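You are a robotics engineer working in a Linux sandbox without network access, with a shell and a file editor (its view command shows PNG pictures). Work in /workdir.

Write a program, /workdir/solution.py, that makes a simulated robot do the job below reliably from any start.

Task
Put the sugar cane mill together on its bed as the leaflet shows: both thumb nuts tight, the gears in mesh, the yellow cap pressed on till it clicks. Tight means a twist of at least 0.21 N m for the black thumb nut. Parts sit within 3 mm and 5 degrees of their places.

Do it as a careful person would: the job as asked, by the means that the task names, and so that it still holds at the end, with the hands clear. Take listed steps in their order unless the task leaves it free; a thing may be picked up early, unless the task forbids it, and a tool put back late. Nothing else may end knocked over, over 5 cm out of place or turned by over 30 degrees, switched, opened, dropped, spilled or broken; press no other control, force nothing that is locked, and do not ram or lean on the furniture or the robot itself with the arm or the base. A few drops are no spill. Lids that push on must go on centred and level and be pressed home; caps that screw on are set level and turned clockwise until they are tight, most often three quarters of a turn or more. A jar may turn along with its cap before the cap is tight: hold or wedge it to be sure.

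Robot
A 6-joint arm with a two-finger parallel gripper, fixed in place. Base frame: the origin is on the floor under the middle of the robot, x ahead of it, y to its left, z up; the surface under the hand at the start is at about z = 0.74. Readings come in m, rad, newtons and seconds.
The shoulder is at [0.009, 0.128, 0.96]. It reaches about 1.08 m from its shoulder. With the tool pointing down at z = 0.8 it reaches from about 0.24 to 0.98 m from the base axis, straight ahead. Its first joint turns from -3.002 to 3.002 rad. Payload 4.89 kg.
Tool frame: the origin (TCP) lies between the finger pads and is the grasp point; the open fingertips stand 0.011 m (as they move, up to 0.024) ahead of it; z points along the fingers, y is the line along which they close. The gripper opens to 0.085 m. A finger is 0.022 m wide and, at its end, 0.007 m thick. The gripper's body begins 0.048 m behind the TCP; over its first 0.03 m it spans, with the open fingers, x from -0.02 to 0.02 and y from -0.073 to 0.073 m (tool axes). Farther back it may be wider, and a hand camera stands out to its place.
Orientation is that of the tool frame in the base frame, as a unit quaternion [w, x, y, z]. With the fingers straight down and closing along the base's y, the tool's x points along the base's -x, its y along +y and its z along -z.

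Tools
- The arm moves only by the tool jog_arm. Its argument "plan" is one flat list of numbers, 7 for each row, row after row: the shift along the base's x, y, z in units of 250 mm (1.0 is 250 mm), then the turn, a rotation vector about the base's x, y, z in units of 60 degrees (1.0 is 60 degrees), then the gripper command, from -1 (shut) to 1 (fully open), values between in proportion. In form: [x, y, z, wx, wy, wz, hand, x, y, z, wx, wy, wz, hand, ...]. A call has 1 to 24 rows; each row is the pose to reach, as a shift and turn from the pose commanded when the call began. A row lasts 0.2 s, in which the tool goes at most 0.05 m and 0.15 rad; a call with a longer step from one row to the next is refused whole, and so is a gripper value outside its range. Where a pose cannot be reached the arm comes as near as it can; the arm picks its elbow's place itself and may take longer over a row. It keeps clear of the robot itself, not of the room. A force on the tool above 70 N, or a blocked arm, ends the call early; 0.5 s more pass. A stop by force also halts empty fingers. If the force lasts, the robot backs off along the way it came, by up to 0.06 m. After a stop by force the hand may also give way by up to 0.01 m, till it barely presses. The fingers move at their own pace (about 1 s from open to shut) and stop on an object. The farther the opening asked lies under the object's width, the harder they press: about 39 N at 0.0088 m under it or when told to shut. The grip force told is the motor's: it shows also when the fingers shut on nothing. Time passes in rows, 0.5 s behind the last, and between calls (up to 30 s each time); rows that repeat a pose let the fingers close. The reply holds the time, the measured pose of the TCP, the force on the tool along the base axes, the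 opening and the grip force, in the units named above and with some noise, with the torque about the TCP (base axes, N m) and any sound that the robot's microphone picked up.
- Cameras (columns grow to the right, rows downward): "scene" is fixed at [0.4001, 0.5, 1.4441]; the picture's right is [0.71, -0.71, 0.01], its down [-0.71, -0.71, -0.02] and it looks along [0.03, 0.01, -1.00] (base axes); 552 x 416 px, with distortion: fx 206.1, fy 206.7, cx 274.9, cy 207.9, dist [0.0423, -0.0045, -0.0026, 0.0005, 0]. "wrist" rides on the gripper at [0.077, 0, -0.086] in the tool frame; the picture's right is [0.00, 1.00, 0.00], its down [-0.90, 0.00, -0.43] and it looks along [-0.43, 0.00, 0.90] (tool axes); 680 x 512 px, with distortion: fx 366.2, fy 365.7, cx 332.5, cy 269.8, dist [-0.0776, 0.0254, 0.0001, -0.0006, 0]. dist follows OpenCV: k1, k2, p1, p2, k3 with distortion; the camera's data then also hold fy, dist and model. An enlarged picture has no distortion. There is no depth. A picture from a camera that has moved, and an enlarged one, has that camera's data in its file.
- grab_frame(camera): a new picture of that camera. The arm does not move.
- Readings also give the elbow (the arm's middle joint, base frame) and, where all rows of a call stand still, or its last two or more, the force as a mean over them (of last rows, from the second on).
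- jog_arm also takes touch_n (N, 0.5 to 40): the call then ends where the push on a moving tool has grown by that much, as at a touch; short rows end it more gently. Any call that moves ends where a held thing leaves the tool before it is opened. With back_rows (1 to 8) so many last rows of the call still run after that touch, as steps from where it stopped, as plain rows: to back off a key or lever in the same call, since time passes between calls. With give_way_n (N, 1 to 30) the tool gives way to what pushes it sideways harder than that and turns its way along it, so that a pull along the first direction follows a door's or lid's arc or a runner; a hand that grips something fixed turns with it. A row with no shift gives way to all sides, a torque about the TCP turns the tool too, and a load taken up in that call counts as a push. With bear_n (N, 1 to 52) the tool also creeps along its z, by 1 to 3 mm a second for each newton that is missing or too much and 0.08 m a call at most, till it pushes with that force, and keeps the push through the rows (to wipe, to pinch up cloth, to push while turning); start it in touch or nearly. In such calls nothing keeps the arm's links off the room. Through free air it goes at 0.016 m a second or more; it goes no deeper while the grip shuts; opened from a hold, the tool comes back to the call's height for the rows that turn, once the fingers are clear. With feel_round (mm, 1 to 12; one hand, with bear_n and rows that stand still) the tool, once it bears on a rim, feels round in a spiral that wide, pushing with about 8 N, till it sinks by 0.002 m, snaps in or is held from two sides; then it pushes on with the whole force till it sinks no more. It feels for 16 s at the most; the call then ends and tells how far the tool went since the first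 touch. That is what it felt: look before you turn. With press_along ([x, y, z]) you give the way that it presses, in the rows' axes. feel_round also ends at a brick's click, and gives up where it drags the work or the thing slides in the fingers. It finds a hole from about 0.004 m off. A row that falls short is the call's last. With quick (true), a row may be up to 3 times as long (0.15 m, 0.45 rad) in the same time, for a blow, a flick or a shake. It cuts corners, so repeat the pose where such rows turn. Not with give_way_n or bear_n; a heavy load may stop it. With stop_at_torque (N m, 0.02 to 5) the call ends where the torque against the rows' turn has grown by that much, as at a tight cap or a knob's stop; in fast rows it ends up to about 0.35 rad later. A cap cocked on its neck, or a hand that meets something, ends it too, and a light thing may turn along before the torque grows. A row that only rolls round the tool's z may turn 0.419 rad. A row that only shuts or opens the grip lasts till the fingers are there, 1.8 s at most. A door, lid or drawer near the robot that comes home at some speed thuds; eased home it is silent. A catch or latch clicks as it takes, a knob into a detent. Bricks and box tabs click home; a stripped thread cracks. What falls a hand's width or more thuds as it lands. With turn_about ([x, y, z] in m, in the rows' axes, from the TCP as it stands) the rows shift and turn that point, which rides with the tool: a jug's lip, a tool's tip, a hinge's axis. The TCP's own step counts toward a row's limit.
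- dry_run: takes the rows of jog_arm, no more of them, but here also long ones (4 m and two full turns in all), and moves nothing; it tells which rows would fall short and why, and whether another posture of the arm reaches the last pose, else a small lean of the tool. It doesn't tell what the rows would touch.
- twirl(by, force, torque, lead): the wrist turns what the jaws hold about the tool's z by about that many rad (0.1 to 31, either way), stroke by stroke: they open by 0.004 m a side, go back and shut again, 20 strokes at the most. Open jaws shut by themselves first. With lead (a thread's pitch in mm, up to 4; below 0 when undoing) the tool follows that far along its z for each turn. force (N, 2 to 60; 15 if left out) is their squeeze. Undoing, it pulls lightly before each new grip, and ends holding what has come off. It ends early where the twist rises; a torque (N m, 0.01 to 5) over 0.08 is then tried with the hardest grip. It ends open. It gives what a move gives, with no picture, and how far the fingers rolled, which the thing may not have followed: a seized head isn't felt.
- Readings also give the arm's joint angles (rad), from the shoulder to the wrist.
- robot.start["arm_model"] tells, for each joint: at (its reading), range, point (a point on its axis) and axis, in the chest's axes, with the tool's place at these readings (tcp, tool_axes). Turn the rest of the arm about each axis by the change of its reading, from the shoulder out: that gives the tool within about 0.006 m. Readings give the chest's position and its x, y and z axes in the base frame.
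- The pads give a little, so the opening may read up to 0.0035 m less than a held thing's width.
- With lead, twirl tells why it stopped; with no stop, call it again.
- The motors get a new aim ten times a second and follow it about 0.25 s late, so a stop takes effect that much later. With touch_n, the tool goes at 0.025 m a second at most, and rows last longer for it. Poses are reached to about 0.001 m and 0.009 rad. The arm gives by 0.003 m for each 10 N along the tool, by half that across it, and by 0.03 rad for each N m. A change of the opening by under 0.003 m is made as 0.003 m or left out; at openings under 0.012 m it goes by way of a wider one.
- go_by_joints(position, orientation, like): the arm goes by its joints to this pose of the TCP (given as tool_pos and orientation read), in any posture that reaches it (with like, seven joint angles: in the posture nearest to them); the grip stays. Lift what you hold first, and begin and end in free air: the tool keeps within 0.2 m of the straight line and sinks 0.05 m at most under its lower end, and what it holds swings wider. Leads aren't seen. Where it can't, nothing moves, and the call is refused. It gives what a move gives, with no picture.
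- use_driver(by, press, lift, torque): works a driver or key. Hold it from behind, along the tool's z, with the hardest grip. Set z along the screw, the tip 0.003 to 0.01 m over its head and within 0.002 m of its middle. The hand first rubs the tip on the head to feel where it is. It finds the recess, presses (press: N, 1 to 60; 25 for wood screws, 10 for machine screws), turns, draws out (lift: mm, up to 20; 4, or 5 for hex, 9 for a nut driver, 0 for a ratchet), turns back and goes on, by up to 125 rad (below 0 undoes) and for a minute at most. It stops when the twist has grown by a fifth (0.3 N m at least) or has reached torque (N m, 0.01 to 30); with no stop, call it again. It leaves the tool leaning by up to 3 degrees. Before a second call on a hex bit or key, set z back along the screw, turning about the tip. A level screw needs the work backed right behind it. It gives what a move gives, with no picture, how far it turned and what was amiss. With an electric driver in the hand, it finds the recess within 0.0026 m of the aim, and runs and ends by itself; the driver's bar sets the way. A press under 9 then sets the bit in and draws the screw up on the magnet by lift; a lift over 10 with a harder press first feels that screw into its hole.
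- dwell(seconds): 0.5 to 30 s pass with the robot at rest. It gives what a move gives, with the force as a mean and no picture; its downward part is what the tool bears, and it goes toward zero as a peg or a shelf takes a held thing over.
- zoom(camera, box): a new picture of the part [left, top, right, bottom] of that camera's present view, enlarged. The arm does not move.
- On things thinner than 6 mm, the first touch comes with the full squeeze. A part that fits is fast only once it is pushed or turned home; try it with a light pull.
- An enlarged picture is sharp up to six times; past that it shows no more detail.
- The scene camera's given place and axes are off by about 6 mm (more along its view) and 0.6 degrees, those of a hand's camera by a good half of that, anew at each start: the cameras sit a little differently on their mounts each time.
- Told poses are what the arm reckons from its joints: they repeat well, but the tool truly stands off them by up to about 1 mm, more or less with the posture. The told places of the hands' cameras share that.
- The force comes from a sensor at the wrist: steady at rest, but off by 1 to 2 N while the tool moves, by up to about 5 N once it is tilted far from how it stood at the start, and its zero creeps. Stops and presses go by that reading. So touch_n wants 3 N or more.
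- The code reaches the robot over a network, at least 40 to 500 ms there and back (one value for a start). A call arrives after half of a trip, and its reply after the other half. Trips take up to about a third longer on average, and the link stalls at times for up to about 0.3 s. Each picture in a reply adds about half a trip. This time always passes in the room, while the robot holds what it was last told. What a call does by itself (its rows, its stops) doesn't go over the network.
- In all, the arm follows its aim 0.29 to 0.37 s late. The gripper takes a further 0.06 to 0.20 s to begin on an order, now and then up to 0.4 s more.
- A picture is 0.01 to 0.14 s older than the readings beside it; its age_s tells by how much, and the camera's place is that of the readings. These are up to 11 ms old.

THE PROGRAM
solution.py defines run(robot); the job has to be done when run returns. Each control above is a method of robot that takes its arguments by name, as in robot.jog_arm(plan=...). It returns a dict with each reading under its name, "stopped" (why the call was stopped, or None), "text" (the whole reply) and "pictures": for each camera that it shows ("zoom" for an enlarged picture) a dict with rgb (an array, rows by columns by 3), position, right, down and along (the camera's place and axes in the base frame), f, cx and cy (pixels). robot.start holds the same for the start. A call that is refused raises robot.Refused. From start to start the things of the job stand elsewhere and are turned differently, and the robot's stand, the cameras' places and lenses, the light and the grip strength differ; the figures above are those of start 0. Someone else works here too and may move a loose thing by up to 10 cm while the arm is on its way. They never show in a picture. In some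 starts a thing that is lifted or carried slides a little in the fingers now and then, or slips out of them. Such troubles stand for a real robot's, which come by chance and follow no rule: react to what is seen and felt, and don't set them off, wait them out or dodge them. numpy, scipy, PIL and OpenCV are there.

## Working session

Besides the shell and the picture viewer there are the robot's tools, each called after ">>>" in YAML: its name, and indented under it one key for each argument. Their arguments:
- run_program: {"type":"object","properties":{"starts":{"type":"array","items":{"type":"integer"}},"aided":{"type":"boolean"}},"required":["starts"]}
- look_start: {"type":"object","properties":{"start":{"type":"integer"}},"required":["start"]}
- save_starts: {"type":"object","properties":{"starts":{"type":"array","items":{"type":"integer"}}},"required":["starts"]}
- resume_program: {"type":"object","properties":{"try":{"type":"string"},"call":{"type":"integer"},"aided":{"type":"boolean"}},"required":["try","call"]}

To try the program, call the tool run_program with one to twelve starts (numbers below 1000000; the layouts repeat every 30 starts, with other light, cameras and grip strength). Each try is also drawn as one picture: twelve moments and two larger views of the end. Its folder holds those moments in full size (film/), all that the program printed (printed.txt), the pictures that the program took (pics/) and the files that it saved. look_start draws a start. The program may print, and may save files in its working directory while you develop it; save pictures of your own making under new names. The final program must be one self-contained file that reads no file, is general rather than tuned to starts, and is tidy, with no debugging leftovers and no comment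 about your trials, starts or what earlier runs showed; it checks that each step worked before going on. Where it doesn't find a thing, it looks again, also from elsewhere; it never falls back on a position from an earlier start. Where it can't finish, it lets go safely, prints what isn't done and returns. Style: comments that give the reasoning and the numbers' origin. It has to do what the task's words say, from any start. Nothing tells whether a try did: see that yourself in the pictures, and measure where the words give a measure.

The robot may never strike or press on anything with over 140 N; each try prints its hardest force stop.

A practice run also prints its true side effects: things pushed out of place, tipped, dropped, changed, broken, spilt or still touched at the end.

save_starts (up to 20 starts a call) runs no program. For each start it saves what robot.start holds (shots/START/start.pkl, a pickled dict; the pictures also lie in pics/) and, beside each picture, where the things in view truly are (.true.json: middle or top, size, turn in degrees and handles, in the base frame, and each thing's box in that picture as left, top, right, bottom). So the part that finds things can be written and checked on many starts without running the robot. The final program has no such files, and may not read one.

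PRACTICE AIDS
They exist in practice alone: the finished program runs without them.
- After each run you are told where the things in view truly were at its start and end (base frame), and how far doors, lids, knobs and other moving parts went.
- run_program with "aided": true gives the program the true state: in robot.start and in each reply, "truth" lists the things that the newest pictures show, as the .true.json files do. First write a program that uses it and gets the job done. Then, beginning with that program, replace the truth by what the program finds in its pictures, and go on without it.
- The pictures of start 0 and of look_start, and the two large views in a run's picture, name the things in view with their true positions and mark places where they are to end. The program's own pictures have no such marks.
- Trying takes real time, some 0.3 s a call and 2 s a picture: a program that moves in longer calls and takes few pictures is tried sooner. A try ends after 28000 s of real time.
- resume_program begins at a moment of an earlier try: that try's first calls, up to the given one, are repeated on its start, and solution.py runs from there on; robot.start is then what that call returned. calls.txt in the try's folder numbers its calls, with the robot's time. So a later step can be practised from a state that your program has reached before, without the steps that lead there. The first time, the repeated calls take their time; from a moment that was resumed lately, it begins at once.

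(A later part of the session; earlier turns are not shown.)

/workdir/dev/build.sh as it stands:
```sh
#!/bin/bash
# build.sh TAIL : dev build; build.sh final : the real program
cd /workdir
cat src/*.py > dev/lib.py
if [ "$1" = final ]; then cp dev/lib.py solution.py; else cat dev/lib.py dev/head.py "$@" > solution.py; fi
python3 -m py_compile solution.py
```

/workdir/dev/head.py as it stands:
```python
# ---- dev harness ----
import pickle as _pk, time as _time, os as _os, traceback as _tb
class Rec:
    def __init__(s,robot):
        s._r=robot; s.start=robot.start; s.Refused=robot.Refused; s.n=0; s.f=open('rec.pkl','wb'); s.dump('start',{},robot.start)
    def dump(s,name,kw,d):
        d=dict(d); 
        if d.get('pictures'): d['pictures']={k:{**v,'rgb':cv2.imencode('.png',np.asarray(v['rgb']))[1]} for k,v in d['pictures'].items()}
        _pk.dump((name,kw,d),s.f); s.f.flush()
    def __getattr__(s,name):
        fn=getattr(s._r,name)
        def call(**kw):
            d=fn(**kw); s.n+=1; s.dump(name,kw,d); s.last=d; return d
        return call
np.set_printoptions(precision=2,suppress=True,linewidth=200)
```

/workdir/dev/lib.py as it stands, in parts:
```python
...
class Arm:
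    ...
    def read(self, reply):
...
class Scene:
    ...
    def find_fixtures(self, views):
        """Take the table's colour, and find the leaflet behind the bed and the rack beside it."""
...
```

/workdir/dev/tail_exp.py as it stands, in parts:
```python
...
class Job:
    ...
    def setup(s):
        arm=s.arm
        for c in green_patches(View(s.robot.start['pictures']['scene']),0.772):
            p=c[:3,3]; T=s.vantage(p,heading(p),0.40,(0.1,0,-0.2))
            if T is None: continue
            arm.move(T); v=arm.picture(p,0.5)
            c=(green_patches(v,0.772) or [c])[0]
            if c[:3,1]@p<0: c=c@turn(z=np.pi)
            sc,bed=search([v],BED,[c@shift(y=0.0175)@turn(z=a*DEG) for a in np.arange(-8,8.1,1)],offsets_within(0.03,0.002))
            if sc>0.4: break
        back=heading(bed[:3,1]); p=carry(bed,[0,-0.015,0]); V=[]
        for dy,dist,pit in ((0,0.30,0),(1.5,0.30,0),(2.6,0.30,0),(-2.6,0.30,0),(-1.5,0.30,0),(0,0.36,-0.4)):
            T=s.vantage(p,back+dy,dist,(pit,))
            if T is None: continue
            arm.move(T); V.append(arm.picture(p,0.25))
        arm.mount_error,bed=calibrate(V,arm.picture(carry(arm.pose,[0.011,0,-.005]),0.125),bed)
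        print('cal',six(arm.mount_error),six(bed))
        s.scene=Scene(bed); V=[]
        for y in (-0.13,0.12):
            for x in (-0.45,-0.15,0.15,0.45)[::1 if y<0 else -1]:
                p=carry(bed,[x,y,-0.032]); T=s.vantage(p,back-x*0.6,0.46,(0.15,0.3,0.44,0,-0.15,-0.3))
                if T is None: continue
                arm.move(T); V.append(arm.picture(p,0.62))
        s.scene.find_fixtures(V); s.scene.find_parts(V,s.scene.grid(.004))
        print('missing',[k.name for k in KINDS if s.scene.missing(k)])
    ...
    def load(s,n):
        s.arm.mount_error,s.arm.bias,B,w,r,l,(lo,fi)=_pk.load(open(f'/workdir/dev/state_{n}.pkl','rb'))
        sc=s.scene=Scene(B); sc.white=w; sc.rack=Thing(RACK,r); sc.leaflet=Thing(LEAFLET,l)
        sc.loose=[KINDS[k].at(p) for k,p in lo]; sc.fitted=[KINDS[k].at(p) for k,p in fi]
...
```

View /workdir/runs/011_start4/pics/000_scene.png

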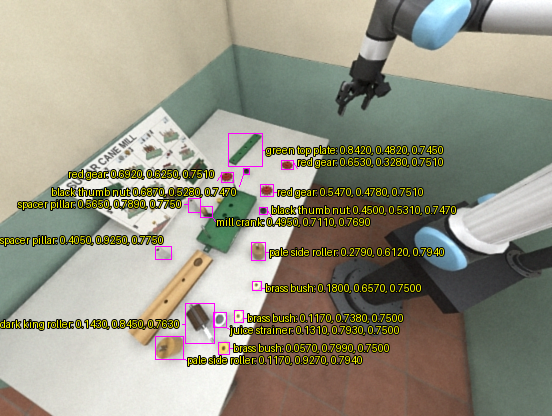

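```bash
cd /workdir; cat runs/010_start2/printed.txt | cut -c1-220 | tail -n +150; cat dev/truth.py dev/layout.py dev/mont.py; ls shots shots/4 pics | head -60
```

```text
  feel True 0.32 [-0.16  0.2   1.24] 0
  after 0.82 [ 1.13  0.23  0.4   0.16 -0.79  0.05]
SAVED 13 call 295
14 gear 1047.0
  look gear 0.87 [-0.16  0.59 -0.08  0.23  0.08  0.09]
  grasp 6.0
  width 0.0232 22.3 [-0.62  0.98  0.21]
  place 1.9
  in hand 0.74 [-0.13  0.59 -0.11  0.34  0.07  0.06] tool [ 0.75  0.11 -0.43]
  aim err [ 0.15  0.02 25.22 -0.11  0.18 -0.01]
  feel True -0.38 [ 0.41 -0.21  1.99] 0
  after 0.84 [-0.36  0.46  0.1   0.6  -0.16  0.15]
SAVED 14 call 312
15 gear 1086.7
  look gear 0.88 [-0.13  0.24 -0.02  0.19  0.13 -0.36]
  grasp 6.0
  width 0.0239 24.1 [ 0.2   0.67 -0.24]
  place 4.6
  in hand 0.67 [-0.02  0.41 -0.2   0.24 -0.08 -0.08] tool [ 0.41  0.21 -0.02]
  aim err [ 0.32  0.14 25.15  0.21  0.08 -0.18]
  feel True -0.25 [-0.17 -0.57  1.17] 0
  after 0.8 [-0.24  0.27  0.23  0.56 -0.14 -0.  ]
SAVED 15 call 329
16 crank 1125.7
  look crank 0.83 [ 0.3   0.26 -0.36  0.02 -0.11  0.32]
  grasp 6.0
  width 0.016 25.0 [-0.26  0.45 -0.43]
  place 4.1
  in hand 0.72 [ 1.08 -0.28  0.26 -0.    0.24  0.01] tool [ 0.96  0.08 -0.23]
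  aim err [-0.14 -0.51 26.9  -0.11 -0.01 -0.12]
  feel False -0.87 [ 0.17 -0.12  2.2 ] 0
  after 0.57 [0.79 0.25 1.05 0.56 0.33 0.13]
SAVED 16 call 347
17 cap 1168.3
  look cap 0.87 [ 0.05  0.43 -0.26 -0.07 -0.07  0.39]
  grasp 6.0
  width 0.0217 22.2 [-0.35  0.54 -0.06]
  place 3.0
  in hand 0.74 [ 0.07 -0.09  0.61 -3.2  -3.01  0.01] tool [-0.    0.07 -0.63]
  aim err [ 0.3  -0.15 15.05  0.28  0.15 -0.09]
  feel True 1.15 [ 0.1  -0.01  0.58] 0
  press 1.05 [-0.15  0.03  2.13] []
  press 1.05 [-0.23  0.11  4.41] []
  press 0.95 [-0.4  -0.4   6.64] []
  press 0.85 [-0.84  0.27  8.78] []
  press 0.05 [-0.91 -0.21  8.87] ['heard: snap']
  press 0.05 [-1.2   0.58 10.86] []
  press 0.05 [-1.48  0.93 12.91] []
  press -0.05 [-1.28  0.3  14.92] []
  press -0.85 [-1.14 -0.13 15.84] []
  press -1.75 [-1.15  0.64 15.78] []
  press -1.85 [-1.08  0.08 17.14] []
  press -2.35 [-0.99 -0.16 18.41] []
  press -2.65 [-0.84 -0.34 18.9 ] []
  press -3.55 [-1.11 -0.49 19.96] []
  after 0.83 [-0.33  0.35  0.91 -1.24 -1.4  -0.04]
SAVED 17 call 380
import json,glob
def truth(s):
    out={}
    for c in ('scene','wrist'):
        for t in json.load(open(f'/workdir/shots/{s}/pics/000_{c}.true.json'))['things']:
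            out[(t['name'],tuple(t['centre']))]=t
    return list(out.values())
import sys,pickle,json; sys.path.insert(0,'/workdir/dev')
from truth import *; from mont import mont
import numpy as np, cv2
def proj(pic,P):
    R=np.array([pic['right'],pic['down'],pic['along']]); q=(P-pic['position'])@R.T
    x=q[...,0]/q[...,2]; y=q[...,1]/q[...,2]
    if 'dist' in pic:
        k1,k2,p1,p2,k3=pic['dist']; r2=np.minimum(x*x+y*y,4); f=1+k1*r2+k2*r2**2
        x,y=x*f+2*p1*x*y+p2*(r2+2*x*x),y*f+p1*(r2+2*y*y)+2*p2*x*y
    return np.stack([x*pic['f']+pic['cx'],y*pic.get('fy',pic['f'])+pic['cy']],-1)
beds={}
ims=[]
for s in range(20):
    d=pickle.load(open(f'/workdir/shots/{s}/start.pkl','rb')); pic=d['pictures']['scene']
    T=truth(s); c=np.mean([t['centre'] for t in T],0)
    g=np.arange(-0.4,0.4,0.002); X,Y=np.meshgrid(c[0]+g,c[1]+g)
    uv=proj(pic,np.stack([X,Y,X*0+0.772],-1)).astype(np.float32)
    im=cv2.remap(pic['rgb'],uv[...,0],uv[...,1],1).astype(float)
    m=((im[...,1]>1.3*im[...,0])&(im[...,1]>1.1*im[...,2])).astype(np.uint8)
    m=cv2.morphologyEx(m,cv2.MORPH_CLOSE,np.ones((5,5))); m=cv2.morphologyEx(m,cv2.MORPH_OPEN,cv2.getStructuringElement(2,(33,33)))
    n,l,st,ce=cv2.connectedComponentsWithStats(m)
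    k=1+np.argmin(np.linalg.norm(ce[1:]-200,axis=1))
    P=np.stack([X[l==k],Y[l==k]],1); mu=P.mean(0); w,v=np.linalg.eigh(np.cov(P.T)); b=v[:,0]*np.sign(v[:,0]@mu)
    a=np.array([b[1],-b[0]]); beds[s]=(mu,a,b)
    print(s,mu.round(3),'r',np.linalg.norm(mu).round(3),'az',np.degrees(np.arctan2(mu[1],mu[0])).round(),'back',np.degrees(np.arctan2(b[1],b[0])).round(),'robot in bed',np.round([-mu@a,-mu@b],2),'far',[(t['name'][:9],round(float(np.hypot(t['centre'][0]-0.06,t['centre'][1])),3)) for t in T if np.hypot(t['centre'][0]-0.06,t['centre'][1])>0.9])
    U,V=np.meshgrid(np.arange(-0.65,0.65,0.002),np.arange(0.42,-0.38,-0.002))
    uv=proj(pic,np.stack([mu[0]+U*a[0]+V*b[0],mu[1]+U*a[1]+V*b[1],U*0+0.74],-1)).astype(np.float32)
    im=cv2.remap(pic['rgb'],uv[...,0],uv[...,1],1)[...,::-1].copy(); cv2.putText(im,str(s),(5,25),0,1,(255,0,0),2); ims.append(im)
pickle.dump(beds,open('/workdir/dev/beds.pkl','wb'))
im=np.full((800,1300,3),255,np.uint8)
col={'brass bush':(0,200,255),'red gear':(0,0,255),'pale side roller':(50,120,200),'dark king roller':(20,40,80),'spacer pillar':(160,160,160),'juice strainer':(255,0,0),'green top plate':(0,160,0),'mill crank':(255,0,255),'black thumb nut':(0,0,0)}
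px=lambda q:(int(650+q[0]*1000),int(400-q[1]*1000))
cv2.rectangle(im,px((-.125,.06)),px((.125,-.06)),(0,120,0),2)
for s in range(20):
    mu,a,b=beds[s]
    for t in truth(s):
        q=np.array(t['centre'][:2])-mu; q=np.array([q@a,q@b])
        if t['size'][0]>0.1:
            y=np.radians(t['yaw']); e=np.array([np.cos(y),np.sin(y)]); e=np.array([e@a,e@b])*t['size'][0]/2
            cv2.line(im,px(q-e),px(q+e),col[t['name']],2); cv2.circle(im,px(q-e),4,col[t['name']],-1)
        else: cv2.circle(im,px(q),int(t['size'][0]*500),col[t['name']],2)
cv2.imwrite('/tmp/a.png',im)
mont(ims,'/tmp/m.png',4,0.72)
import sys, cv2, numpy as np
def mont(files, out, cols=2, scale=1.0, crop=None):
    ims=[cv2.imread(f) if isinstance(f,str) else f for f in files]
    if crop: ims=[i[crop[1]:crop[3],crop[0]:crop[2]] for i in ims]
    ims=[cv2.resize(i,None,fx=scale,fy=scale,interpolation=cv2.INTER_CUBIC if scale>1 else cv2.INTER_AREA) for i in ims]
    h=max(i.shape[0] for i in ims); w=max(i.shape[1] for i in ims)
    rows=(len(ims)+cols-1)//cols
    M=np.zeros((rows*h,cols*w,3),np.uint8)
    for k,i in enumerate(ims):
        M[(k//cols)*h:(k//cols)*h+i.shape[0],(k%cols)*w:(k%cols)*w+i.shape[1]]=i
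    cv2.imwrite(out,M)
if __name__=='__main__':
    mont(sys.argv[4:],sys.argv[1],int(sys.argv[2]),float(sys.argv[3]))
pics:

shots:
0
1
10
11
12
13
14
15
16
17
18
19
2
3
4
5
6
7
8
9

shots/4:
pics
start.pkl
```

```bash
cd /workdir; python3 - <<'E'
s=open('dev/tail_exp.py').read()
s=s[:s.index("        s.scene.find_fixtures(V)")]+"""        _pk.dump((arm.mount_error,bed,len(V)),open('cal.pkl','wb'))
def run(robot):
    robot=Rec(robot); J=Job(robot); J.setup()
"""
open('dev/tail_survey2.py','w').write(s)
E
dev/build.sh dev/tail_survey2.py; python3 -c "
import sys; sys.path.insert(0,'dev')
from util import *
R=load(10,False)
for n,kw,d in R:
    if 'snap' in d.get('text',''): print(n,{k:(v if k not in ('text',) else '') for k,v in d.items()}); print(d['text'])
for n,kw,d in R:
    if n=='twirl' and 'rose' in d['text']: print(d.keys()); print(d['text']); break
"
```

```text
jog_arm {'stopped': None, 'text': '', 'time': 1211.2, 'tool_pos': [0.6156, -0.2625, 0.9154], 'orientation': [-0.002, 0.384, 0.923, 0.001], 'force': [-1.6, 0.4, 9.2], 'mean force': [-1.34, 0.6, 8.96], 'moment': [-0.07, -0.05, 0.01], 'gripper_width': 0.0217, 'gripper_force': 22.2, 'joint angles': [-0.661, 0.389, 0.0, 1.703, 2.089, 1.571, 0.127], 'elbow': [0.192, -0.093, 1.353], "joints allow a turn about the tool's z of": [2.793, -3.142], 'chest position': [-0.0002, -0.0, 0.96], 'chest axes': [[1.0, 0.0, 0.0002], [0.0, 1.0, -0.0001], [-0.0002, 0.0001, 1.0]], 'heard': 'snap', 'pictures': {}}
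time: 1211.2
tool_pos: [0.6156, -0.2625, 0.9154]
orientation: [-0.002, 0.384, 0.923, 0.001]
force: [-1.6, 0.4, 9.2]
mean force: [-1.34, 0.6, 8.96]
moment: [-0.07, -0.05, 0.01]
gripper_width: 0.0217
gripper_force: 22.2
joint angles: [-0.661, 0.389, 0.0, 1.703, 2.089, 1.571, 0.127]
elbow: [0.192, -0.093, 1.353]
joints allow a turn about the tool's z of: [2.793, -3.142]
chest position: [-0.0002, -0.0, 0.96]
chest axes: [[1.0, 0.0, 0.0002], [0.0, 1.0, -0.0001], [-0.0002, 0.0001, 1.0]]
heard: snap
dict_keys(['stopped', 'text', 'time', 'tool_pos', 'orientation', 'force', 'mean force', 'moment', 'gripper_width', 'gripper_force', 'joint angles', 'elbow', 'chest position', 'chest axes', 'fingers rolled', 'strokes', 'pictures'])
time: 778.0
tool_pos: [0.6891, -0.1873, 0.8827]
orientation: [0.012, 0.18, 0.984, 0.0]
force: [-0.4, 0.7, -0.2]
mean force: [-0.27, 0.76, -0.43]
moment: [-0.13, -0.05, -0.02]
gripper_width: 0.0452
gripper_force: 0.1
joint angles: [-0.497, 0.504, 0.0, 1.63, 2.159, 1.566, -0.134]
elbow: [0.2439, -0.0921, 1.3321]
chest position: [-0.0, -0.0001, 0.96]
chest axes: [[1.0, 0.0, 0.0], [0.0, 1.0, 0.0], [0.0, 0.0, 1.0]]
fingers rolled: 7.767
strokes: 5
stopped: the twist at the wrist rose to the torque asked for
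```

>>> run_program:
  starts: [1,3,5,6,8,9,10,11,13,14,15,17]
  aided: true

```text
start 1: the program ran to its end; ended at 67 s after 33 calls; force stops 0; side effects: none; picture: runs/012_start1/film.png
truly, at the start (base frame, m): brass bush middle [0.525, 0.691, 0.75], turned 26.0 degrees; pale side roller middle [0.296, 0.847, 0.763], turned 137.0 degrees; red gear middle [0.665, 0.512, 0.751], turned -118.0 degrees; brass bush middle [0.107, 0.595, 0.75], turned 119.0 degrees; dark king roller middle [0.058, 0.709, 0.806], turned 14.0 degrees; red gear middle [0.641, 0.345, 0.751], turned 176.0 degrees; brass bush middle [0.34, 0.477, 0.75], turned 77.0 degrees; pale side roller middle [0.299, 0.531, 0.794], turned 13.0 degrees; red gear middle [0.518, 0.21, 0.751], turned 22.0 degrees; juice strainer middle [0.104, 0.988, 0.75], turned -112.0 degrees; spacer pillar middle [0.19, 0.605, 0.775], turned -13.0 degrees; spacer pillar middle [0.174, 0.714, 0.775], turned -113.0 degrees; green top plate middle [0.82, 0.301, 0.745], turned -120.0 degrees; mill crank middle [0.377, 0.355, 0.769], turned 0.0 degrees; black thumb nut middle [0.42, 0.455, 0.747], turned 8.0 degrees; black thumb nut middle [0.577, 0.46, 0.747], turned -91.0 degrees
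truly, at the end (base frame, m): brass bush middle [0.525, 0.691, 0.75], turned 26.0 degrees; pale side roller middle [0.296, 0.847, 0.763], turned 137.0 degrees; red gear middle [0.665, 0.512, 0.751], turned -118.0 degrees; red gear middle [0.641, 0.345, 0.751], turned 176.0 degrees; brass bush middle [0.34, 0.477, 0.75], turned 77.0 degrees; pale side roller middle [0.299, 0.531, 0.794], turned 13.0 degrees; red gear middle [0.518, 0.21, 0.751], turned 22.0 degrees; juice strainer middle [0.104, 0.988, 0.75], turned -112.0 degrees; spacer pillar middle [0.174, 0.714, 0.775], turned -113.0 degrees; green top plate middle [0.82, 0.301, 0.745], turned -120.0 degrees; mill crank middle [0.377, 0.355, 0.769], turned 0.0 degrees; black thumb nut middle [0.42, 0.455, 0.747], turned 8.0 degrees; black thumb nut middle [0.577, 0.46, 0.747], turned -91.0 degrees; yellow crank cap middle [0.54, 0.626, 0.748], turned 109.0 degrees; roller rack middle [0.192, 0.801, 0.749], turned -42.0 degrees
cal [-2.14  0.04 -4.91  0.05 -0.18 -0.1 ] [437.37 579.86 773.51   0.     0.   -44.96]

start 3: the program ran to its end; ended at 66 s after 30 calls; force stops 0; side effects: none; picture: runs/012_start3/film.png
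truly, at the start (base frame, m): brass bush middle [0.163, 0.733, 0.75], turned -43.0 degrees; pale side roller middle [0.484, 0.747, 0.794], turned -175.0 degrees; red gear middle [0.69, 0.134, 0.751], turned -141.0 degrees; brass bush middle [0.254, 0.585, 0.75], turned 67.0 degrees; dark king roller middle [0.581, 0.472, 0.806], turned 96.0 degrees; red gear middle [0.634, 0.21, 0.751], turned 76.0 degrees; brass bush middle [0.503, 0.593, 0.75], turned -12.0 degrees; pale side roller middle [0.251, 0.433, 0.794], turned 28.0 degrees; red gear middle [0.513, 0.279, 0.751], turned -147.0 degrees; juice strainer middle [0.153, 0.612, 0.75], turned -78.0 degrees; spacer pillar middle [0.467, 0.235, 0.775], turned 122.0 degrees; spacer pillar middle [0.349, 0.466, 0.775], turned 85.0 degrees; green top plate middle [0.837, 0.209, 0.745], turned 114.0 degrees; mill crank middle [0.365, 0.326, 0.769], turned 68.0 degrees; black thumb nut middle [0.554, 0.178, 0.747], turned 116.0 degrees; black thumb nut middle [0.633, 0.072, 0.747], turned 5.0 degrees
truly, at the end (base frame, m): brass bush middle [0.163, 0.733, 0.75], turned -43.0 degrees; pale side roller middle [0.484, 0.747, 0.794], turned -175.0 degrees; brass bush middle [0.254, 0.585, 0.75], turned 67.0 degrees; dark king roller middle [0.581, 0.472, 0.806], turned 96.0 degrees; brass bush middle [0.503, 0.593, 0.75], turned -12.0 degrees; pale side roller middle [0.251, 0.433, 0.794], turned 28.0 degrees; red gear middle [0.513, 0.279, 0.751], turned -147.0 degrees; juice strainer middle [0.153, 0.612, 0.75], turned -78.0 degrees; spacer pillar middle [0.467, 0.235, 0.775], turned 122.0 degrees; spacer pillar middle [0.349, 0.466, 0.775], turned 85.0 degrees; mill crank middle [0.365, 0.326, 0.769], turned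 68.0 degrees; roller rack middle [0.339, 0.651, 0.749], turned -45.0 degrees
cal [ 0.07  0.9  -3.46  0.27 -0.35  0.48] [544.22 403.44 774.11   0.     0.   -45.05]

start 5: the program ran to its end; ended at 60 s after 30 calls; force stops 0; side effects: none; picture: runs/012_start5/film.png
truly, at the start (base frame, m): brass bush middle [0.702, 0.192, 0.75], turned -145.0 degrees; pale side roller middle [0.731, 0.388, 0.794], turned 15.0 degrees; red gear middle [0.946, -0.284, 0.751], turned -98.0 degrees; brass bush middle [0.682, -0.009, 0.75], turned -117.0 degrees; dark king roller middle [0.977, 0.382, 0.763], turned -93.0 degrees; red gear middle [0.697, -0.239, 0.751], turned 141.0 degrees; brass bush middle [0.928, 0.081, 0.75], turned -172.0 degrees; pale side roller middle [0.953, -0.092, 0.794], turned 155.0 degrees; red gear middle [0.71, -0.484, 0.751], turned -163.0 degrees; juice strainer middle [0.617, 0.103, 0.75], turned -89.0 degrees; spacer pillar middle [0.788, 0.193, 0.775], turned 9.0 degrees; spacer pillar middle [0.916, 0.004, 0.775], turned 76.0 degrees; green top plate middle [1.003, -0.415, 0.745], turned -8.0 degrees; mill crank middle [0.629, 0.284, 0.769], turned -82.0 degrees; black thumb nut middle [0.663, -0.118, 0.747], turned -56.0 degrees; black thumb nut middle [0.631, -0.355, 0.747], turned 178.0 degrees
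truly, at the end (base frame, m): brass bush middle [0.702, 0.192, 0.75], turned -145.0 degrees; pale side roller middle [0.731, 0.388, 0.794], turned 15.0 degrees; red gear middle [0.946, -0.284, 0.751], turned -98.0 degrees; brass bush middle [0.682, -0.009, 0.75], turned -117.0 degrees; dark king roller middle [0.977, 0.382, 0.763], turned -93.0 degrees; red gear middle [0.697, -0.239, 0.751], turned 141.0 degrees; brass bush middle [0.928, 0.081, 0.75], turned -172.0 degrees; pale side roller middle [0.953, -0.092, 0.794], turned 155.0 degrees; red gear middle [0.71, -0.484, 0.751], turned -163.0 degrees; juice strainer middle [0.617, 0.103, 0.75], turned -89.0 degrees; spacer pillar middle [0.788, 0.193, 0.775], turned 9.0 degrees; spacer pillar middle [0.916, 0.004, 0.775], turned 76.0 degrees; green top plate middle [1.003, -0.415, 0.745], turned -8.0 degrees; mill crank middle [0.629, 0.284, 0.769], turned -82.0 degrees; black thumb nut middle [0.663, -0.118, 0.747], turned -56.0 degrees; black thumb nut middle [0.631, -0.355, 0.747], turned 178.0 degrees
cal [-2.69  0.51  3.45 -0.45 -0.06  0.15] [819.42 -50.52 773.53   0.     0.   -89.98]

start 6: the program ran to its end; ended at 70 s after 33 calls; force stops 0; side effects: none; picture: runs/012_start6/film.png
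truly, at the start (base frame, m): brass bush middle [0.117, 0.617, 0.75], turned 50.0 degrees; pale side roller middle [0.194, 0.736, 0.794], turned -20.0 degrees; red gear middle [0.467, 0.314, 0.751], turned -165.0 degrees; brass bush middle [0.476, 0.642, 0.75], turned 100.0 degrees; dark king roller middle [0.215, 0.587, 0.806], turned -116.0 degrees; red gear middle [0.789, 0.243, 0.751], turned -6.0 degrees; brass bush middle [0.306, 0.608, 0.75], turned -36.0 degrees; pale side roller middle [0.381, 0.834, 0.794], turned 103.0 degrees; red gear middle [0.537, 0.207, 0.751], turned 163.0 degrees; juice strainer middle [0.5, 0.727, 0.75], turned 140.0 degrees; spacer pillar middle [0.371, 0.926, 0.775], turned -108.0 degrees; spacer pillar middle [0.173, 0.663, 0.775], turned 13.0 degrees; green top plate middle [0.719, 0.413, 0.745], turned 171.0 degrees; mill crank middle [0.443, 0.468, 0.769], turned -112.0 degrees; black thumb nut middle [0.548, 0.368, 0.747], turned -5.0 degrees; black thumb nut middle [0.577, 0.124, 0.747], turned 30.0 degrees
truly, at the end (base frame, m): pale side roller middle [0.194, 0.736, 0.794], turned -20.0 degrees; red gear middle [0.467, 0.314, 0.751], turned -165.0 degrees; brass bush middle [0.476, 0.642, 0.75], turned 100.0 degrees; red gear middle [0.789, 0.243, 0.751], turned -6.0 degrees; brass bush middle [0.306, 0.608, 0.75], turned -36.0 degrees; pale side roller middle [0.381, 0.834, 0.794], turned 103.0 degrees; red gear middle [0.537, 0.207, 0.751], turned 163.0 degrees; juice strainer middle [0.5, 0.727, 0.75], turned 140.0 degrees; spacer pillar middle [0.371, 0.926, 0.775], turned -108.0 degrees; spacer pillar middle [0.173, 0.663, 0.775], turned 13.0 degrees; green top plate middle [0.719, 0.413, 0.745], turned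 171.0 degrees; black thumb nut middle [0.548, 0.368, 0.747], turned -5.0 degrees; black thumb nut middle [0.577, 0.124, 0.747], turned 30.0 degrees; yellow crank cap middle [0.599, 0.286, 0.748], turned 54.0 degrees; roller rack middle [0.269, 0.792, 0.749], turned -45.0 degrees
cal [ 1.24 -0.26  1.24 -0.24  0.16  0.03] [474.15 543.64 773.68   0.     0.   -45.02]

start 8: the program ran to its end; ended at 68 s after 33 calls; force stops 0; side effects: none; picture: runs/012_start8/film.png
truly, at the start (base frame, m): brass bush middle [0.323, 0.629, 0.75], turned -52.0 degrees; pale side roller middle [0.55, 0.776, 0.794], turned -116.0 degrees; red gear middle [0.626, 0.408, 0.751], turned 5.0 degrees; brass bush middle [0.628, 0.74, 0.75], turned 169.0 degrees; dark king roller middle [0.205, 0.724, 0.806], turned 112.0 degrees; red gear middle [0.744, 0.303, 0.751], turned 165.0 degrees; brass bush middle [0.429, 0.561, 0.75], turned -71.0 degrees; pale side roller middle [0.148, 0.845, 0.794], turned -132.0 degrees; red gear middle [0.663, 0.226, 0.751], turned -110.0 degrees; juice strainer middle [0.367, 0.697, 0.75], turned 5.0 degrees; spacer pillar middle [0.141, 0.966, 0.775], turned 145.0 degrees; spacer pillar middle [0.127, 0.71, 0.775], turned -170.0 degrees; green top plate middle [0.914, 0.279, 0.745], turned 75.0 degrees; mill crank middle [0.458, 0.41, 0.769], turned -51.0 degrees; black thumb nut middle [0.612, 0.282, 0.747], turned -46.0 degrees; black thumb nut middle [0.721, 0.485, 0.747], turned 81.0 degrees
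truly, at the end (base frame, m): brass bush middle [0.323, 0.629, 0.75], turned -52.0 degrees; pale side roller middle [0.55, 0.776, 0.794], turned -116.0 degrees; brass bush middle [0.628, 0.74, 0.75], turned 169.0 degrees; dark king roller middle [0.205, 0.724, 0.806], turned 112.0 degrees; brass bush middle [0.429, 0.561, 0.75], turned -71.0 degrees; pale side roller middle [0.148, 0.845, 0.794], turned -132.0 degrees; juice strainer middle [0.367, 0.697, 0.75], turned 5.0 degrees; spacer pillar middle [0.141, 0.966, 0.775], turned 145.0 degrees; spacer pillar middle [0.127, 0.71, 0.775], turned -170.0 degrees; green top plate middle [0.914, 0.279, 0.745], turned 75.0 degrees; mill crank middle [0.458, 0.41, 0.769], turned -51.0 degrees; roller rack middle [0.339, 0.863, 0.749], turned -45.0 degrees
cal [-6.78  1.86 -3.08  0.02 -0.31 -0.11] [544.18 615.67 774.04   0.     0.   -45.03]

start 9: the program ran to its end; ended at 65 s after 33 calls; force stops 0; side effects: none; picture: runs/012_start9/film.png
truly, at the start (base frame, m): brass bush middle [0.395, 0.942, 0.75], turned -146.0 degrees; pale side roller middle [0.521, 0.803, 0.763], turned 133.0 degrees; red gear middle [0.711, 0.617, 0.751], turned -35.0 degrees; brass bush middle [0.212, 0.672, 0.75], turned 130.0 degrees; dark king roller middle [0.234, 0.984, 0.806], turned 18.0 degrees; red gear middle [0.826, 0.32, 0.751], turned -49.0 degrees; brass bush middle [0.417, 0.529, 0.75], turned -112.0 degrees; pale side roller middle [0.254, 0.709, 0.794], turned 49.0 degrees; red gear middle [0.726, 0.255, 0.751], turned 30.0 degrees; juice strainer middle [0.405, 0.642, 0.75], turned 26.0 degrees; spacer pillar middle [0.199, 0.855, 0.775], turned 67.0 degrees; spacer pillar middle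 [0.293, 0.492, 0.775], turned 48.0 degrees; green top plate middle [0.946, 0.374, 0.745], turned -31.0 degrees; mill crank middle [0.508, 0.423, 0.769], turned 101.0 degrees; black thumb nut middle [0.795, 0.507, 0.747], turned 29.0 degrees; black thumb nut middle [0.59, 0.357, 0.747], turned 138.0 degrees
truly, at the end (base frame, m): brass bush middle [0.395, 0.942, 0.75], turned -146.0 degrees; pale side roller middle [0.521, 0.803, 0.763], turned 133.0 degrees; dark king roller middle [0.234, 0.984, 0.806], turned 18.0 degrees; red gear middle [0.826, 0.32, 0.751], turned -49.0 degrees; pale side roller middle [0.254, 0.709, 0.794], turned 49.0 degrees; red gear middle [0.726, 0.255, 0.751], turned 30.0 degrees; juice strainer middle [0.405, 0.642, 0.75], turned 26.0 degrees; spacer pillar middle [0.199, 0.855, 0.775], turned 67.0 degrees; spacer pillar middle [0.293, 0.492, 0.775], turned 48.0 degrees; green top plate middle [0.946, 0.374, 0.745], turned -31.0 degrees; mill crank middle [0.508, 0.423, 0.769], turned 101.0 degrees; roller rack middle [0.374, 0.82, 0.749], turned -48.0 degrees
cal [-1.87  1.14 -3.53  0.08  0.04 -0.46] [579.68 581.22 773.71   0.     0.   -44.92]

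start 10: the program ran to its end; ended at 65 s after 33 calls; force stops 0; side effects: none; picture: runs/012_start10/film.png
truly, at the start (base frame, m): brass bush middle [0.156, 0.733, 0.75], turned -87.0 degrees; pale side roller middle [0.266, 0.681, 0.763], turned -52.0 degrees; red gear middle [0.409, 0.388, 0.751], turned 71.0 degrees; brass bush middle [0.252, 0.557, 0.75], turned 124.0 degrees; dark king roller middle [0.527, 0.699, 0.806], turned 96.0 degrees; red gear middle [0.794, 0.16, 0.751], turned 139.0 degrees; brass bush middle [0.336, 0.632, 0.75], turned -121.0 degrees; pale side roller middle [0.44, 0.92, 0.794], turned 9.0 degrees; red gear middle [0.517, 0.339, 0.751], turned -27.0 degrees; juice strainer middle [0.475, 0.808, 0.75], turned 66.0 degrees; spacer pillar middle [0.451, 0.491, 0.775], turned 127.0 degrees; spacer pillar middle [0.308, 0.435, 0.775], turned -18.0 degrees; green top plate middle [0.941, 0.405, 0.745], turned -36.0 degrees; mill crank middle [0.593, 0.595, 0.769], turned 18.0 degrees; black thumb nut middle [0.577, 0.254, 0.747], turned -156.0 degrees; black thumb nut middle [0.661, 0.289, 0.747], turned 148.0 degrees
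truly, at the end (base frame, m): brass bush middle [0.156, 0.733, 0.75], turned -87.0 degrees; pale side roller middle [0.266, 0.681, 0.763], turned -52.0 degrees; red gear middle [0.409, 0.388, 0.751], turned 71.0 degrees; brass bush middle [0.252, 0.557, 0.75], turned 124.0 degrees; dark king roller middle [0.527, 0.699, 0.806], turned 96.0 degrees; brass bush middle [0.336, 0.632, 0.75], turned -121.0 degrees; pale side roller middle [0.44, 0.92, 0.794], turned 9.0 degrees; red gear middle [0.517, 0.339, 0.751], turned -27.0 degrees; juice strainer middle [0.475, 0.808, 0.75], turned 66.0 degrees; spacer pillar middle [0.451, 0.491, 0.775], turned 127.0 degrees; spacer pillar middle [0.308, 0.435, 0.775], turned -18.0 degrees; mill crank middle [0.593, 0.595, 0.769], turned 18.0 degrees; roller rack middle [0.339, 0.769, 0.749], turned -51.0 degrees
cal [-0.91 -0.57 -3.3  -0.09 -0.16 -0.07] [545.95 544.65 775.58   0.     0.   -45.27]

start 11: the program ran to its end; ended at 70 s after 33 calls; force stops 0; side effects: none; picture: runs/012_start11/film.png
truly, at the start (base frame, m): brass bush middle [0.179, 0.594, 0.75], turned -130.0 degrees; pale side roller middle [0.469, 0.81, 0.763], turned 130.0 degrees; red gear middle [0.757, 0.499, 0.751], turned 2.0 degrees; brass bush middle [0.159, 0.66, 0.75], turned -169.0 degrees; dark king roller middle [0.191, 0.826, 0.806], turned 117.0 degrees; red gear middle [0.67, 0.588, 0.751], turned -168.0 degrees; brass bush middle [0.534, 0.741, 0.75], turned 52.0 degrees; pale side roller middle [0.345, 0.625, 0.794], turned 157.0 degrees; red gear middle [0.755, 0.227, 0.751], turned 78.0 degrees; juice strainer middle [0.455, 0.907, 0.75], turned 95.0 degrees; spacer pillar middle [0.37, 0.535,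 0.775], turned -61.0 degrees; spacer pillar middle [0.272, 0.725, 0.775], turned 56.0 degrees; green top plate middle [0.909, 0.341, 0.745], turned -163.0 degrees; mill crank middle [0.468, 0.476, 0.769], turned -52.0 degrees; black thumb nut middle [0.702, 0.372, 0.747], turned 12.0 degrees; black thumb nut middle [0.569, 0.276, 0.747], turned -116.0 degrees
truly, at the end (base frame, m): brass bush middle [0.179, 0.594, 0.75], turned -130.0 degrees; pale side roller middle [0.469, 0.81, 0.763], turned 130.0 degrees; red gear middle [0.757, 0.499, 0.751], turned 2.0 degrees; brass bush middle [0.159, 0.66, 0.75], turned -169.0 degrees; dark king roller middle [0.191, 0.826, 0.806], turned 117.0 degrees; red gear middle [0.67, 0.588, 0.751], turned -168.0 degrees; brass bush middle [0.534, 0.741, 0.75], turned 52.0 degrees; pale side roller middle [0.345, 0.625, 0.794], turned 157.0 degrees; red gear middle [0.755, 0.227, 0.751], turned 78.0 degrees; juice strainer middle [0.455, 0.907, 0.75], turned 95.0 degrees; spacer pillar middle [0.37, 0.535, 0.775], turned -61.0 degrees; spacer pillar middle [0.272, 0.725, 0.775], turned 56.0 degrees; green top plate middle [0.909, 0.341, 0.745], turned -163.0 degrees; mill crank middle [0.468, 0.476, 0.769], turned -52.0 degrees; black thumb nut middle [0.702, 0.372, 0.747], turned 12.0 degrees; black thumb nut middle [0.569, 0.276, 0.747], turned -116.0 degrees
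cal [ 3.47 -0.2   3.87 -0.49  0.12  0.34] [544.3  544.71 774.1    0.     0.   -45.07]

start 13: the program ran to its end; ended at 73 s after 33 calls; force stops 0; side effects: none; picture: runs/012_start13/film.png
truly, at the start (base frame, m): brass bush middle [0.203, 0.826, 0.75], turned -90.0 degrees; pale side roller middle [0.029, 0.763, 0.794], turned 21.0 degrees; red gear middle [0.392, 0.457, 0.751], turned 50.0 degrees; brass bush middle [0.273, 0.72, 0.75], turned -34.0 degrees; dark king roller middle [0.398, 0.894, 0.806], turned 90.0 degrees; red gear middle [0.728, 0.531, 0.751], turned 13.0 degrees; brass bush middle [0.243, 0.988, 0.75], turned -125.0 degrees; pale side roller middle [0.493, 0.754, 0.794], turned -39.0 degrees; red gear middle [0.514, 0.419, 0.751], turned -24.0 degrees; juice strainer middle [0.062, 0.906, 0.75], turned -6.0 degrees; spacer pillar middle [0.162, 0.618, 0.775], turned -18.0 degrees; spacer pillar middle [0.351, 0.98, 0.775], turned -1.0 degrees; green top plate middle [0.692, 0.404, 0.745], turned -42.0 degrees; mill crank middle [0.315, 0.568, 0.769], turned 74.0 degrees; black thumb nut middle [0.777, 0.449, 0.747], turned -58.0 degrees; black thumb nut middle [0.644, 0.27, 0.747], turned -180.0 degrees
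truly, at the end (base frame, m): brass bush middle [0.203, 0.826, 0.75], turned -90.0 degrees; red gear middle [0.392, 0.457, 0.751], turned 50.0 degrees; brass bush middle [0.273, 0.72, 0.75], turned -34.0 degrees; dark king roller middle [0.398, 0.894, 0.806], turned 90.0 degrees; brass bush middle [0.243, 0.988, 0.75], turned -125.0 degrees; pale side roller middle [0.493, 0.754, 0.794], turned -39.0 degrees; red gear middle [0.514, 0.419, 0.751], turned -24.0 degrees; juice strainer middle [0.062, 0.906, 0.75], turned -6.0 degrees; spacer pillar middle [0.162, 0.618, 0.775], turned -18.0 degrees; spacer pillar middle [0.351, 0.98, 0.775], turned -1.0 degrees; mill crank middle [0.315, 0.568, 0.769], turned 74.0 degrees; yellow crank cap middle [0.352, 0.41, 0.748], turned 110.0 degrees; roller rack middle [0.233, 0.898, 0.749], turned -45.0 degrees
cal [ 0.12  0.22 -3.35  0.12 -0.17  0.05] [438.17 651.69 774.13   0.     0.   -45.27]

start 14: the program ran to its end; ended at 91 s after 37 calls; force stops 0; side effects: none; picture: runs/012_start14/film.png
truly, at the start (base frame, m): brass bush middle [0.21, 0.575, 0.75], turned 0.0 degrees; pale side roller middle [0.131, 0.889, 0.794], turned -155.0 degrees; red gear middle [0.679, 0.362, 0.751], turned 174.0 degrees; brass bush middle [0.301, 0.54, 0.75], turned 2.0 degrees; dark king roller middle [0.344, 0.499, 0.763], turned 131.0 degrees; red gear middle [0.609, 0.229, 0.751], turned -169.0 degrees; brass bush middle [0.309, 0.685, 0.75], turned -131.0 degrees; pale side roller middle [0.572, 0.684, 0.794], turned 4.0 degrees; red gear middle [0.782, 0.215, 0.751], turned 78.0 degrees; juice strainer middle [0.494, 0.771, 0.75], turned 59.0 degrees; spacer pillar middle [0.34, 0.609, 0.775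], turned 37.0 degrees; spacer pillar middle [0.205, 0.811, 0.775], turned -173.0 degrees; green top plate middle [0.891, 0.334, 0.745], turned -44.0 degrees; mill crank middle [0.521, 0.411, 0.769], turned 122.0 degrees; black thumb nut middle [0.782, 0.448, 0.747], turned 126.0 degrees; black thumb nut middle [0.745, 0.497, 0.747], turned -172.0 degrees
truly, at the end (base frame, m): brass bush middle [0.21, 0.575, 0.75], turned 0.0 degrees; pale side roller middle [0.131, 0.889, 0.794], turned -155.0 degrees; red gear middle [0.679, 0.362, 0.751], turned 174.0 degrees; brass bush middle [0.301, 0.54, 0.75], turned 2.0 degrees; dark king roller middle [0.344, 0.499, 0.763], turned 131.0 degrees; red gear middle [0.609, 0.229, 0.751], turned -169.0 degrees; brass bush middle [0.309, 0.685, 0.75], turned -131.0 degrees; pale side roller middle [0.572, 0.684, 0.794], turned 4.0 degrees; red gear middle [0.782, 0.215, 0.751], turned 78.0 degrees; juice strainer middle [0.494, 0.771, 0.75], turned 59.0 degrees; spacer pillar middle [0.34, 0.609, 0.775], turned 37.0 degrees; spacer pillar middle [0.205, 0.811, 0.775], turned -173.0 degrees; green top plate middle [0.891, 0.334, 0.745], turned -44.0 degrees; mill crank middle [0.521, 0.411, 0.769], turned 122.0 degrees; black thumb nut middle [0.745, 0.497, 0.747], turned -172.0 degrees; yellow crank cap middle [0.484, 0.308, 0.748], turned -98.0 degrees
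cal [ 1.05 -4.56 -7.91 -0.    0.47 -0.11] [543.81 545.42 775.55   0.     0.   -45.  ]

start 15: the program ran to its end; ended at 67 s after 33 calls; force stops 0; side effects: none; picture: runs/012_start15/film.png
truly, at the start (base frame, m): brass bush middle [0.43, 0.748, 0.75], turned -157.0 degrees; pale side roller middle [0.029, 0.742, 0.794], turned 78.0 degrees; red gear middle [0.805, 0.269, 0.751], turned 83.0 degrees; brass bush middle [0.194, 0.712, 0.75], turned 131.0 degrees; dark king roller middle [0.364, 0.481, 0.806], turned 80.0 degrees; red gear middle [0.62, 0.183, 0.751], turned 91.0 degrees; brass bush middle [0.334, 0.945, 0.75], turned -50.0 degrees; pale side roller middle [0.229, 0.557, 0.794], turned 83.0 degrees; red gear middle [0.458, 0.255, 0.751], turned 54.0 degrees; juice strainer middle [0.561, 0.595, 0.75], turned -8.0 degrees; spacer pillar middle [0.474, 0.63, 0.775], turned -20.0 degrees; spacer pillar middle [0.301, 0.633, 0.775], turned -157.0 degrees; green top plate middle [0.735, 0.492, 0.745], turned -69.0 degrees; mill crank middle [0.555, 0.331, 0.769], turned -96.0 degrees; black thumb nut middle [0.666, 0.293, 0.747], turned -156.0 degrees; black thumb nut middle [0.311, 0.534, 0.747], turned -74.0 degrees
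truly, at the end (base frame, m): brass bush middle [0.43, 0.748, 0.75], turned -157.0 degrees; pale side roller middle [0.029, 0.742, 0.794], turned 78.0 degrees; brass bush middle [0.194, 0.712, 0.75], turned 131.0 degrees; dark king roller middle [0.364, 0.481, 0.806], turned 80.0 degrees; brass bush middle [0.334, 0.945, 0.75], turned -50.0 degrees; pale side roller middle [0.229, 0.557, 0.794], turned 83.0 degrees; spacer pillar middle [0.474, 0.63, 0.775], turned -20.0 degrees; spacer pillar middle [0.301, 0.633, 0.775], turned -157.0 degrees; black thumb nut middle [0.311, 0.534, 0.747], turned -74.0 degrees; roller rack middle [0.269, 0.792, 0.749], turned -45.0 degrees
cal [ 0.39  1.84 -6.29 -0.09  0.15 -0.19] [472.94 544.46 773.48   0.     0.   -45.03]

start 17: the program ran to its end; ended at 76 s after 33 calls; force stops 0; side effects: none; picture: runs/012_start17/film.png
truly, at the start (base frame, m): brass bush middle [0.253, 0.608, 0.75], turned 140.0 degrees; pale side roller middle [0.289, 0.892, 0.794], turned -42.0 degrees; red gear middle [0.562, 0.637, 0.751], turned -124.0 degrees; brass bush middle [0.042, 0.869, 0.75], turned 14.0 degrees; dark king roller middle [0.173, 0.582, 0.806], turned 38.0 degrees; red gear middle [0.766, 0.411, 0.751], turned 90.0 degrees; brass bush middle [0.05, 0.941, 0.75], turned -129.0 degrees; pale side roller middle [0.119, 0.712, 0.794], turned 110.0 degrees; red gear middle [0.614, 0.283, 0.751], turned -89.0 degrees; juice strainer middle [0.355, 0.802, 0.75], turned -78.0 degrees; spacer pillar middle [0.297, 0.64, 0.775], turned 25.0 degrees; spacer pillar middle [0.353, 0.501, 0.775], turned 106.0 degrees; green top plate middle [0.68, 0.375, 0.745], turned -43.0 degrees; mill crank middle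 [0.24, 0.486, 0.769], turned -21.0 degrees; black thumb nut middle [0.46, 0.282, 0.747], turned -66.0 degrees; black thumb nut middle [0.722, 0.52, 0.747], turned 124.0 degrees
truly, at the end (base frame, m): brass bush middle [0.253, 0.608, 0.75], turned 140.0 degrees; pale side roller middle [0.289, 0.892, 0.794], turned -42.0 degrees; brass bush middle [0.042, 0.869, 0.75], turned 14.0 degrees; dark king roller middle [0.173, 0.582, 0.806], turned 38.0 degrees; brass bush middle [0.05, 0.941, 0.75], turned -129.0 degrees; pale side roller middle [0.119, 0.712, 0.794], turned 110.0 degrees; juice strainer middle [0.355, 0.802, 0.75], turned -78.0 degrees; spacer pillar middle [0.297, 0.64, 0.775], turned 25.0 degrees; spacer pillar middle [0.353, 0.501, 0.775], turned 106.0 degrees; mill crank middle [0.24, 0.486, 0.769], turned -21.0 degrees; yellow crank cap middle [0.434, 0.379, 0.748], turned 76.0 degrees; roller rack middle [0.233, 0.827, 0.749], turned -45.0 degrees
cal [-0.33 -1.32 -5.25  0.06 -0.32  0.06] [436.91 579.28 773.2    0.     0.   -44.91]
```

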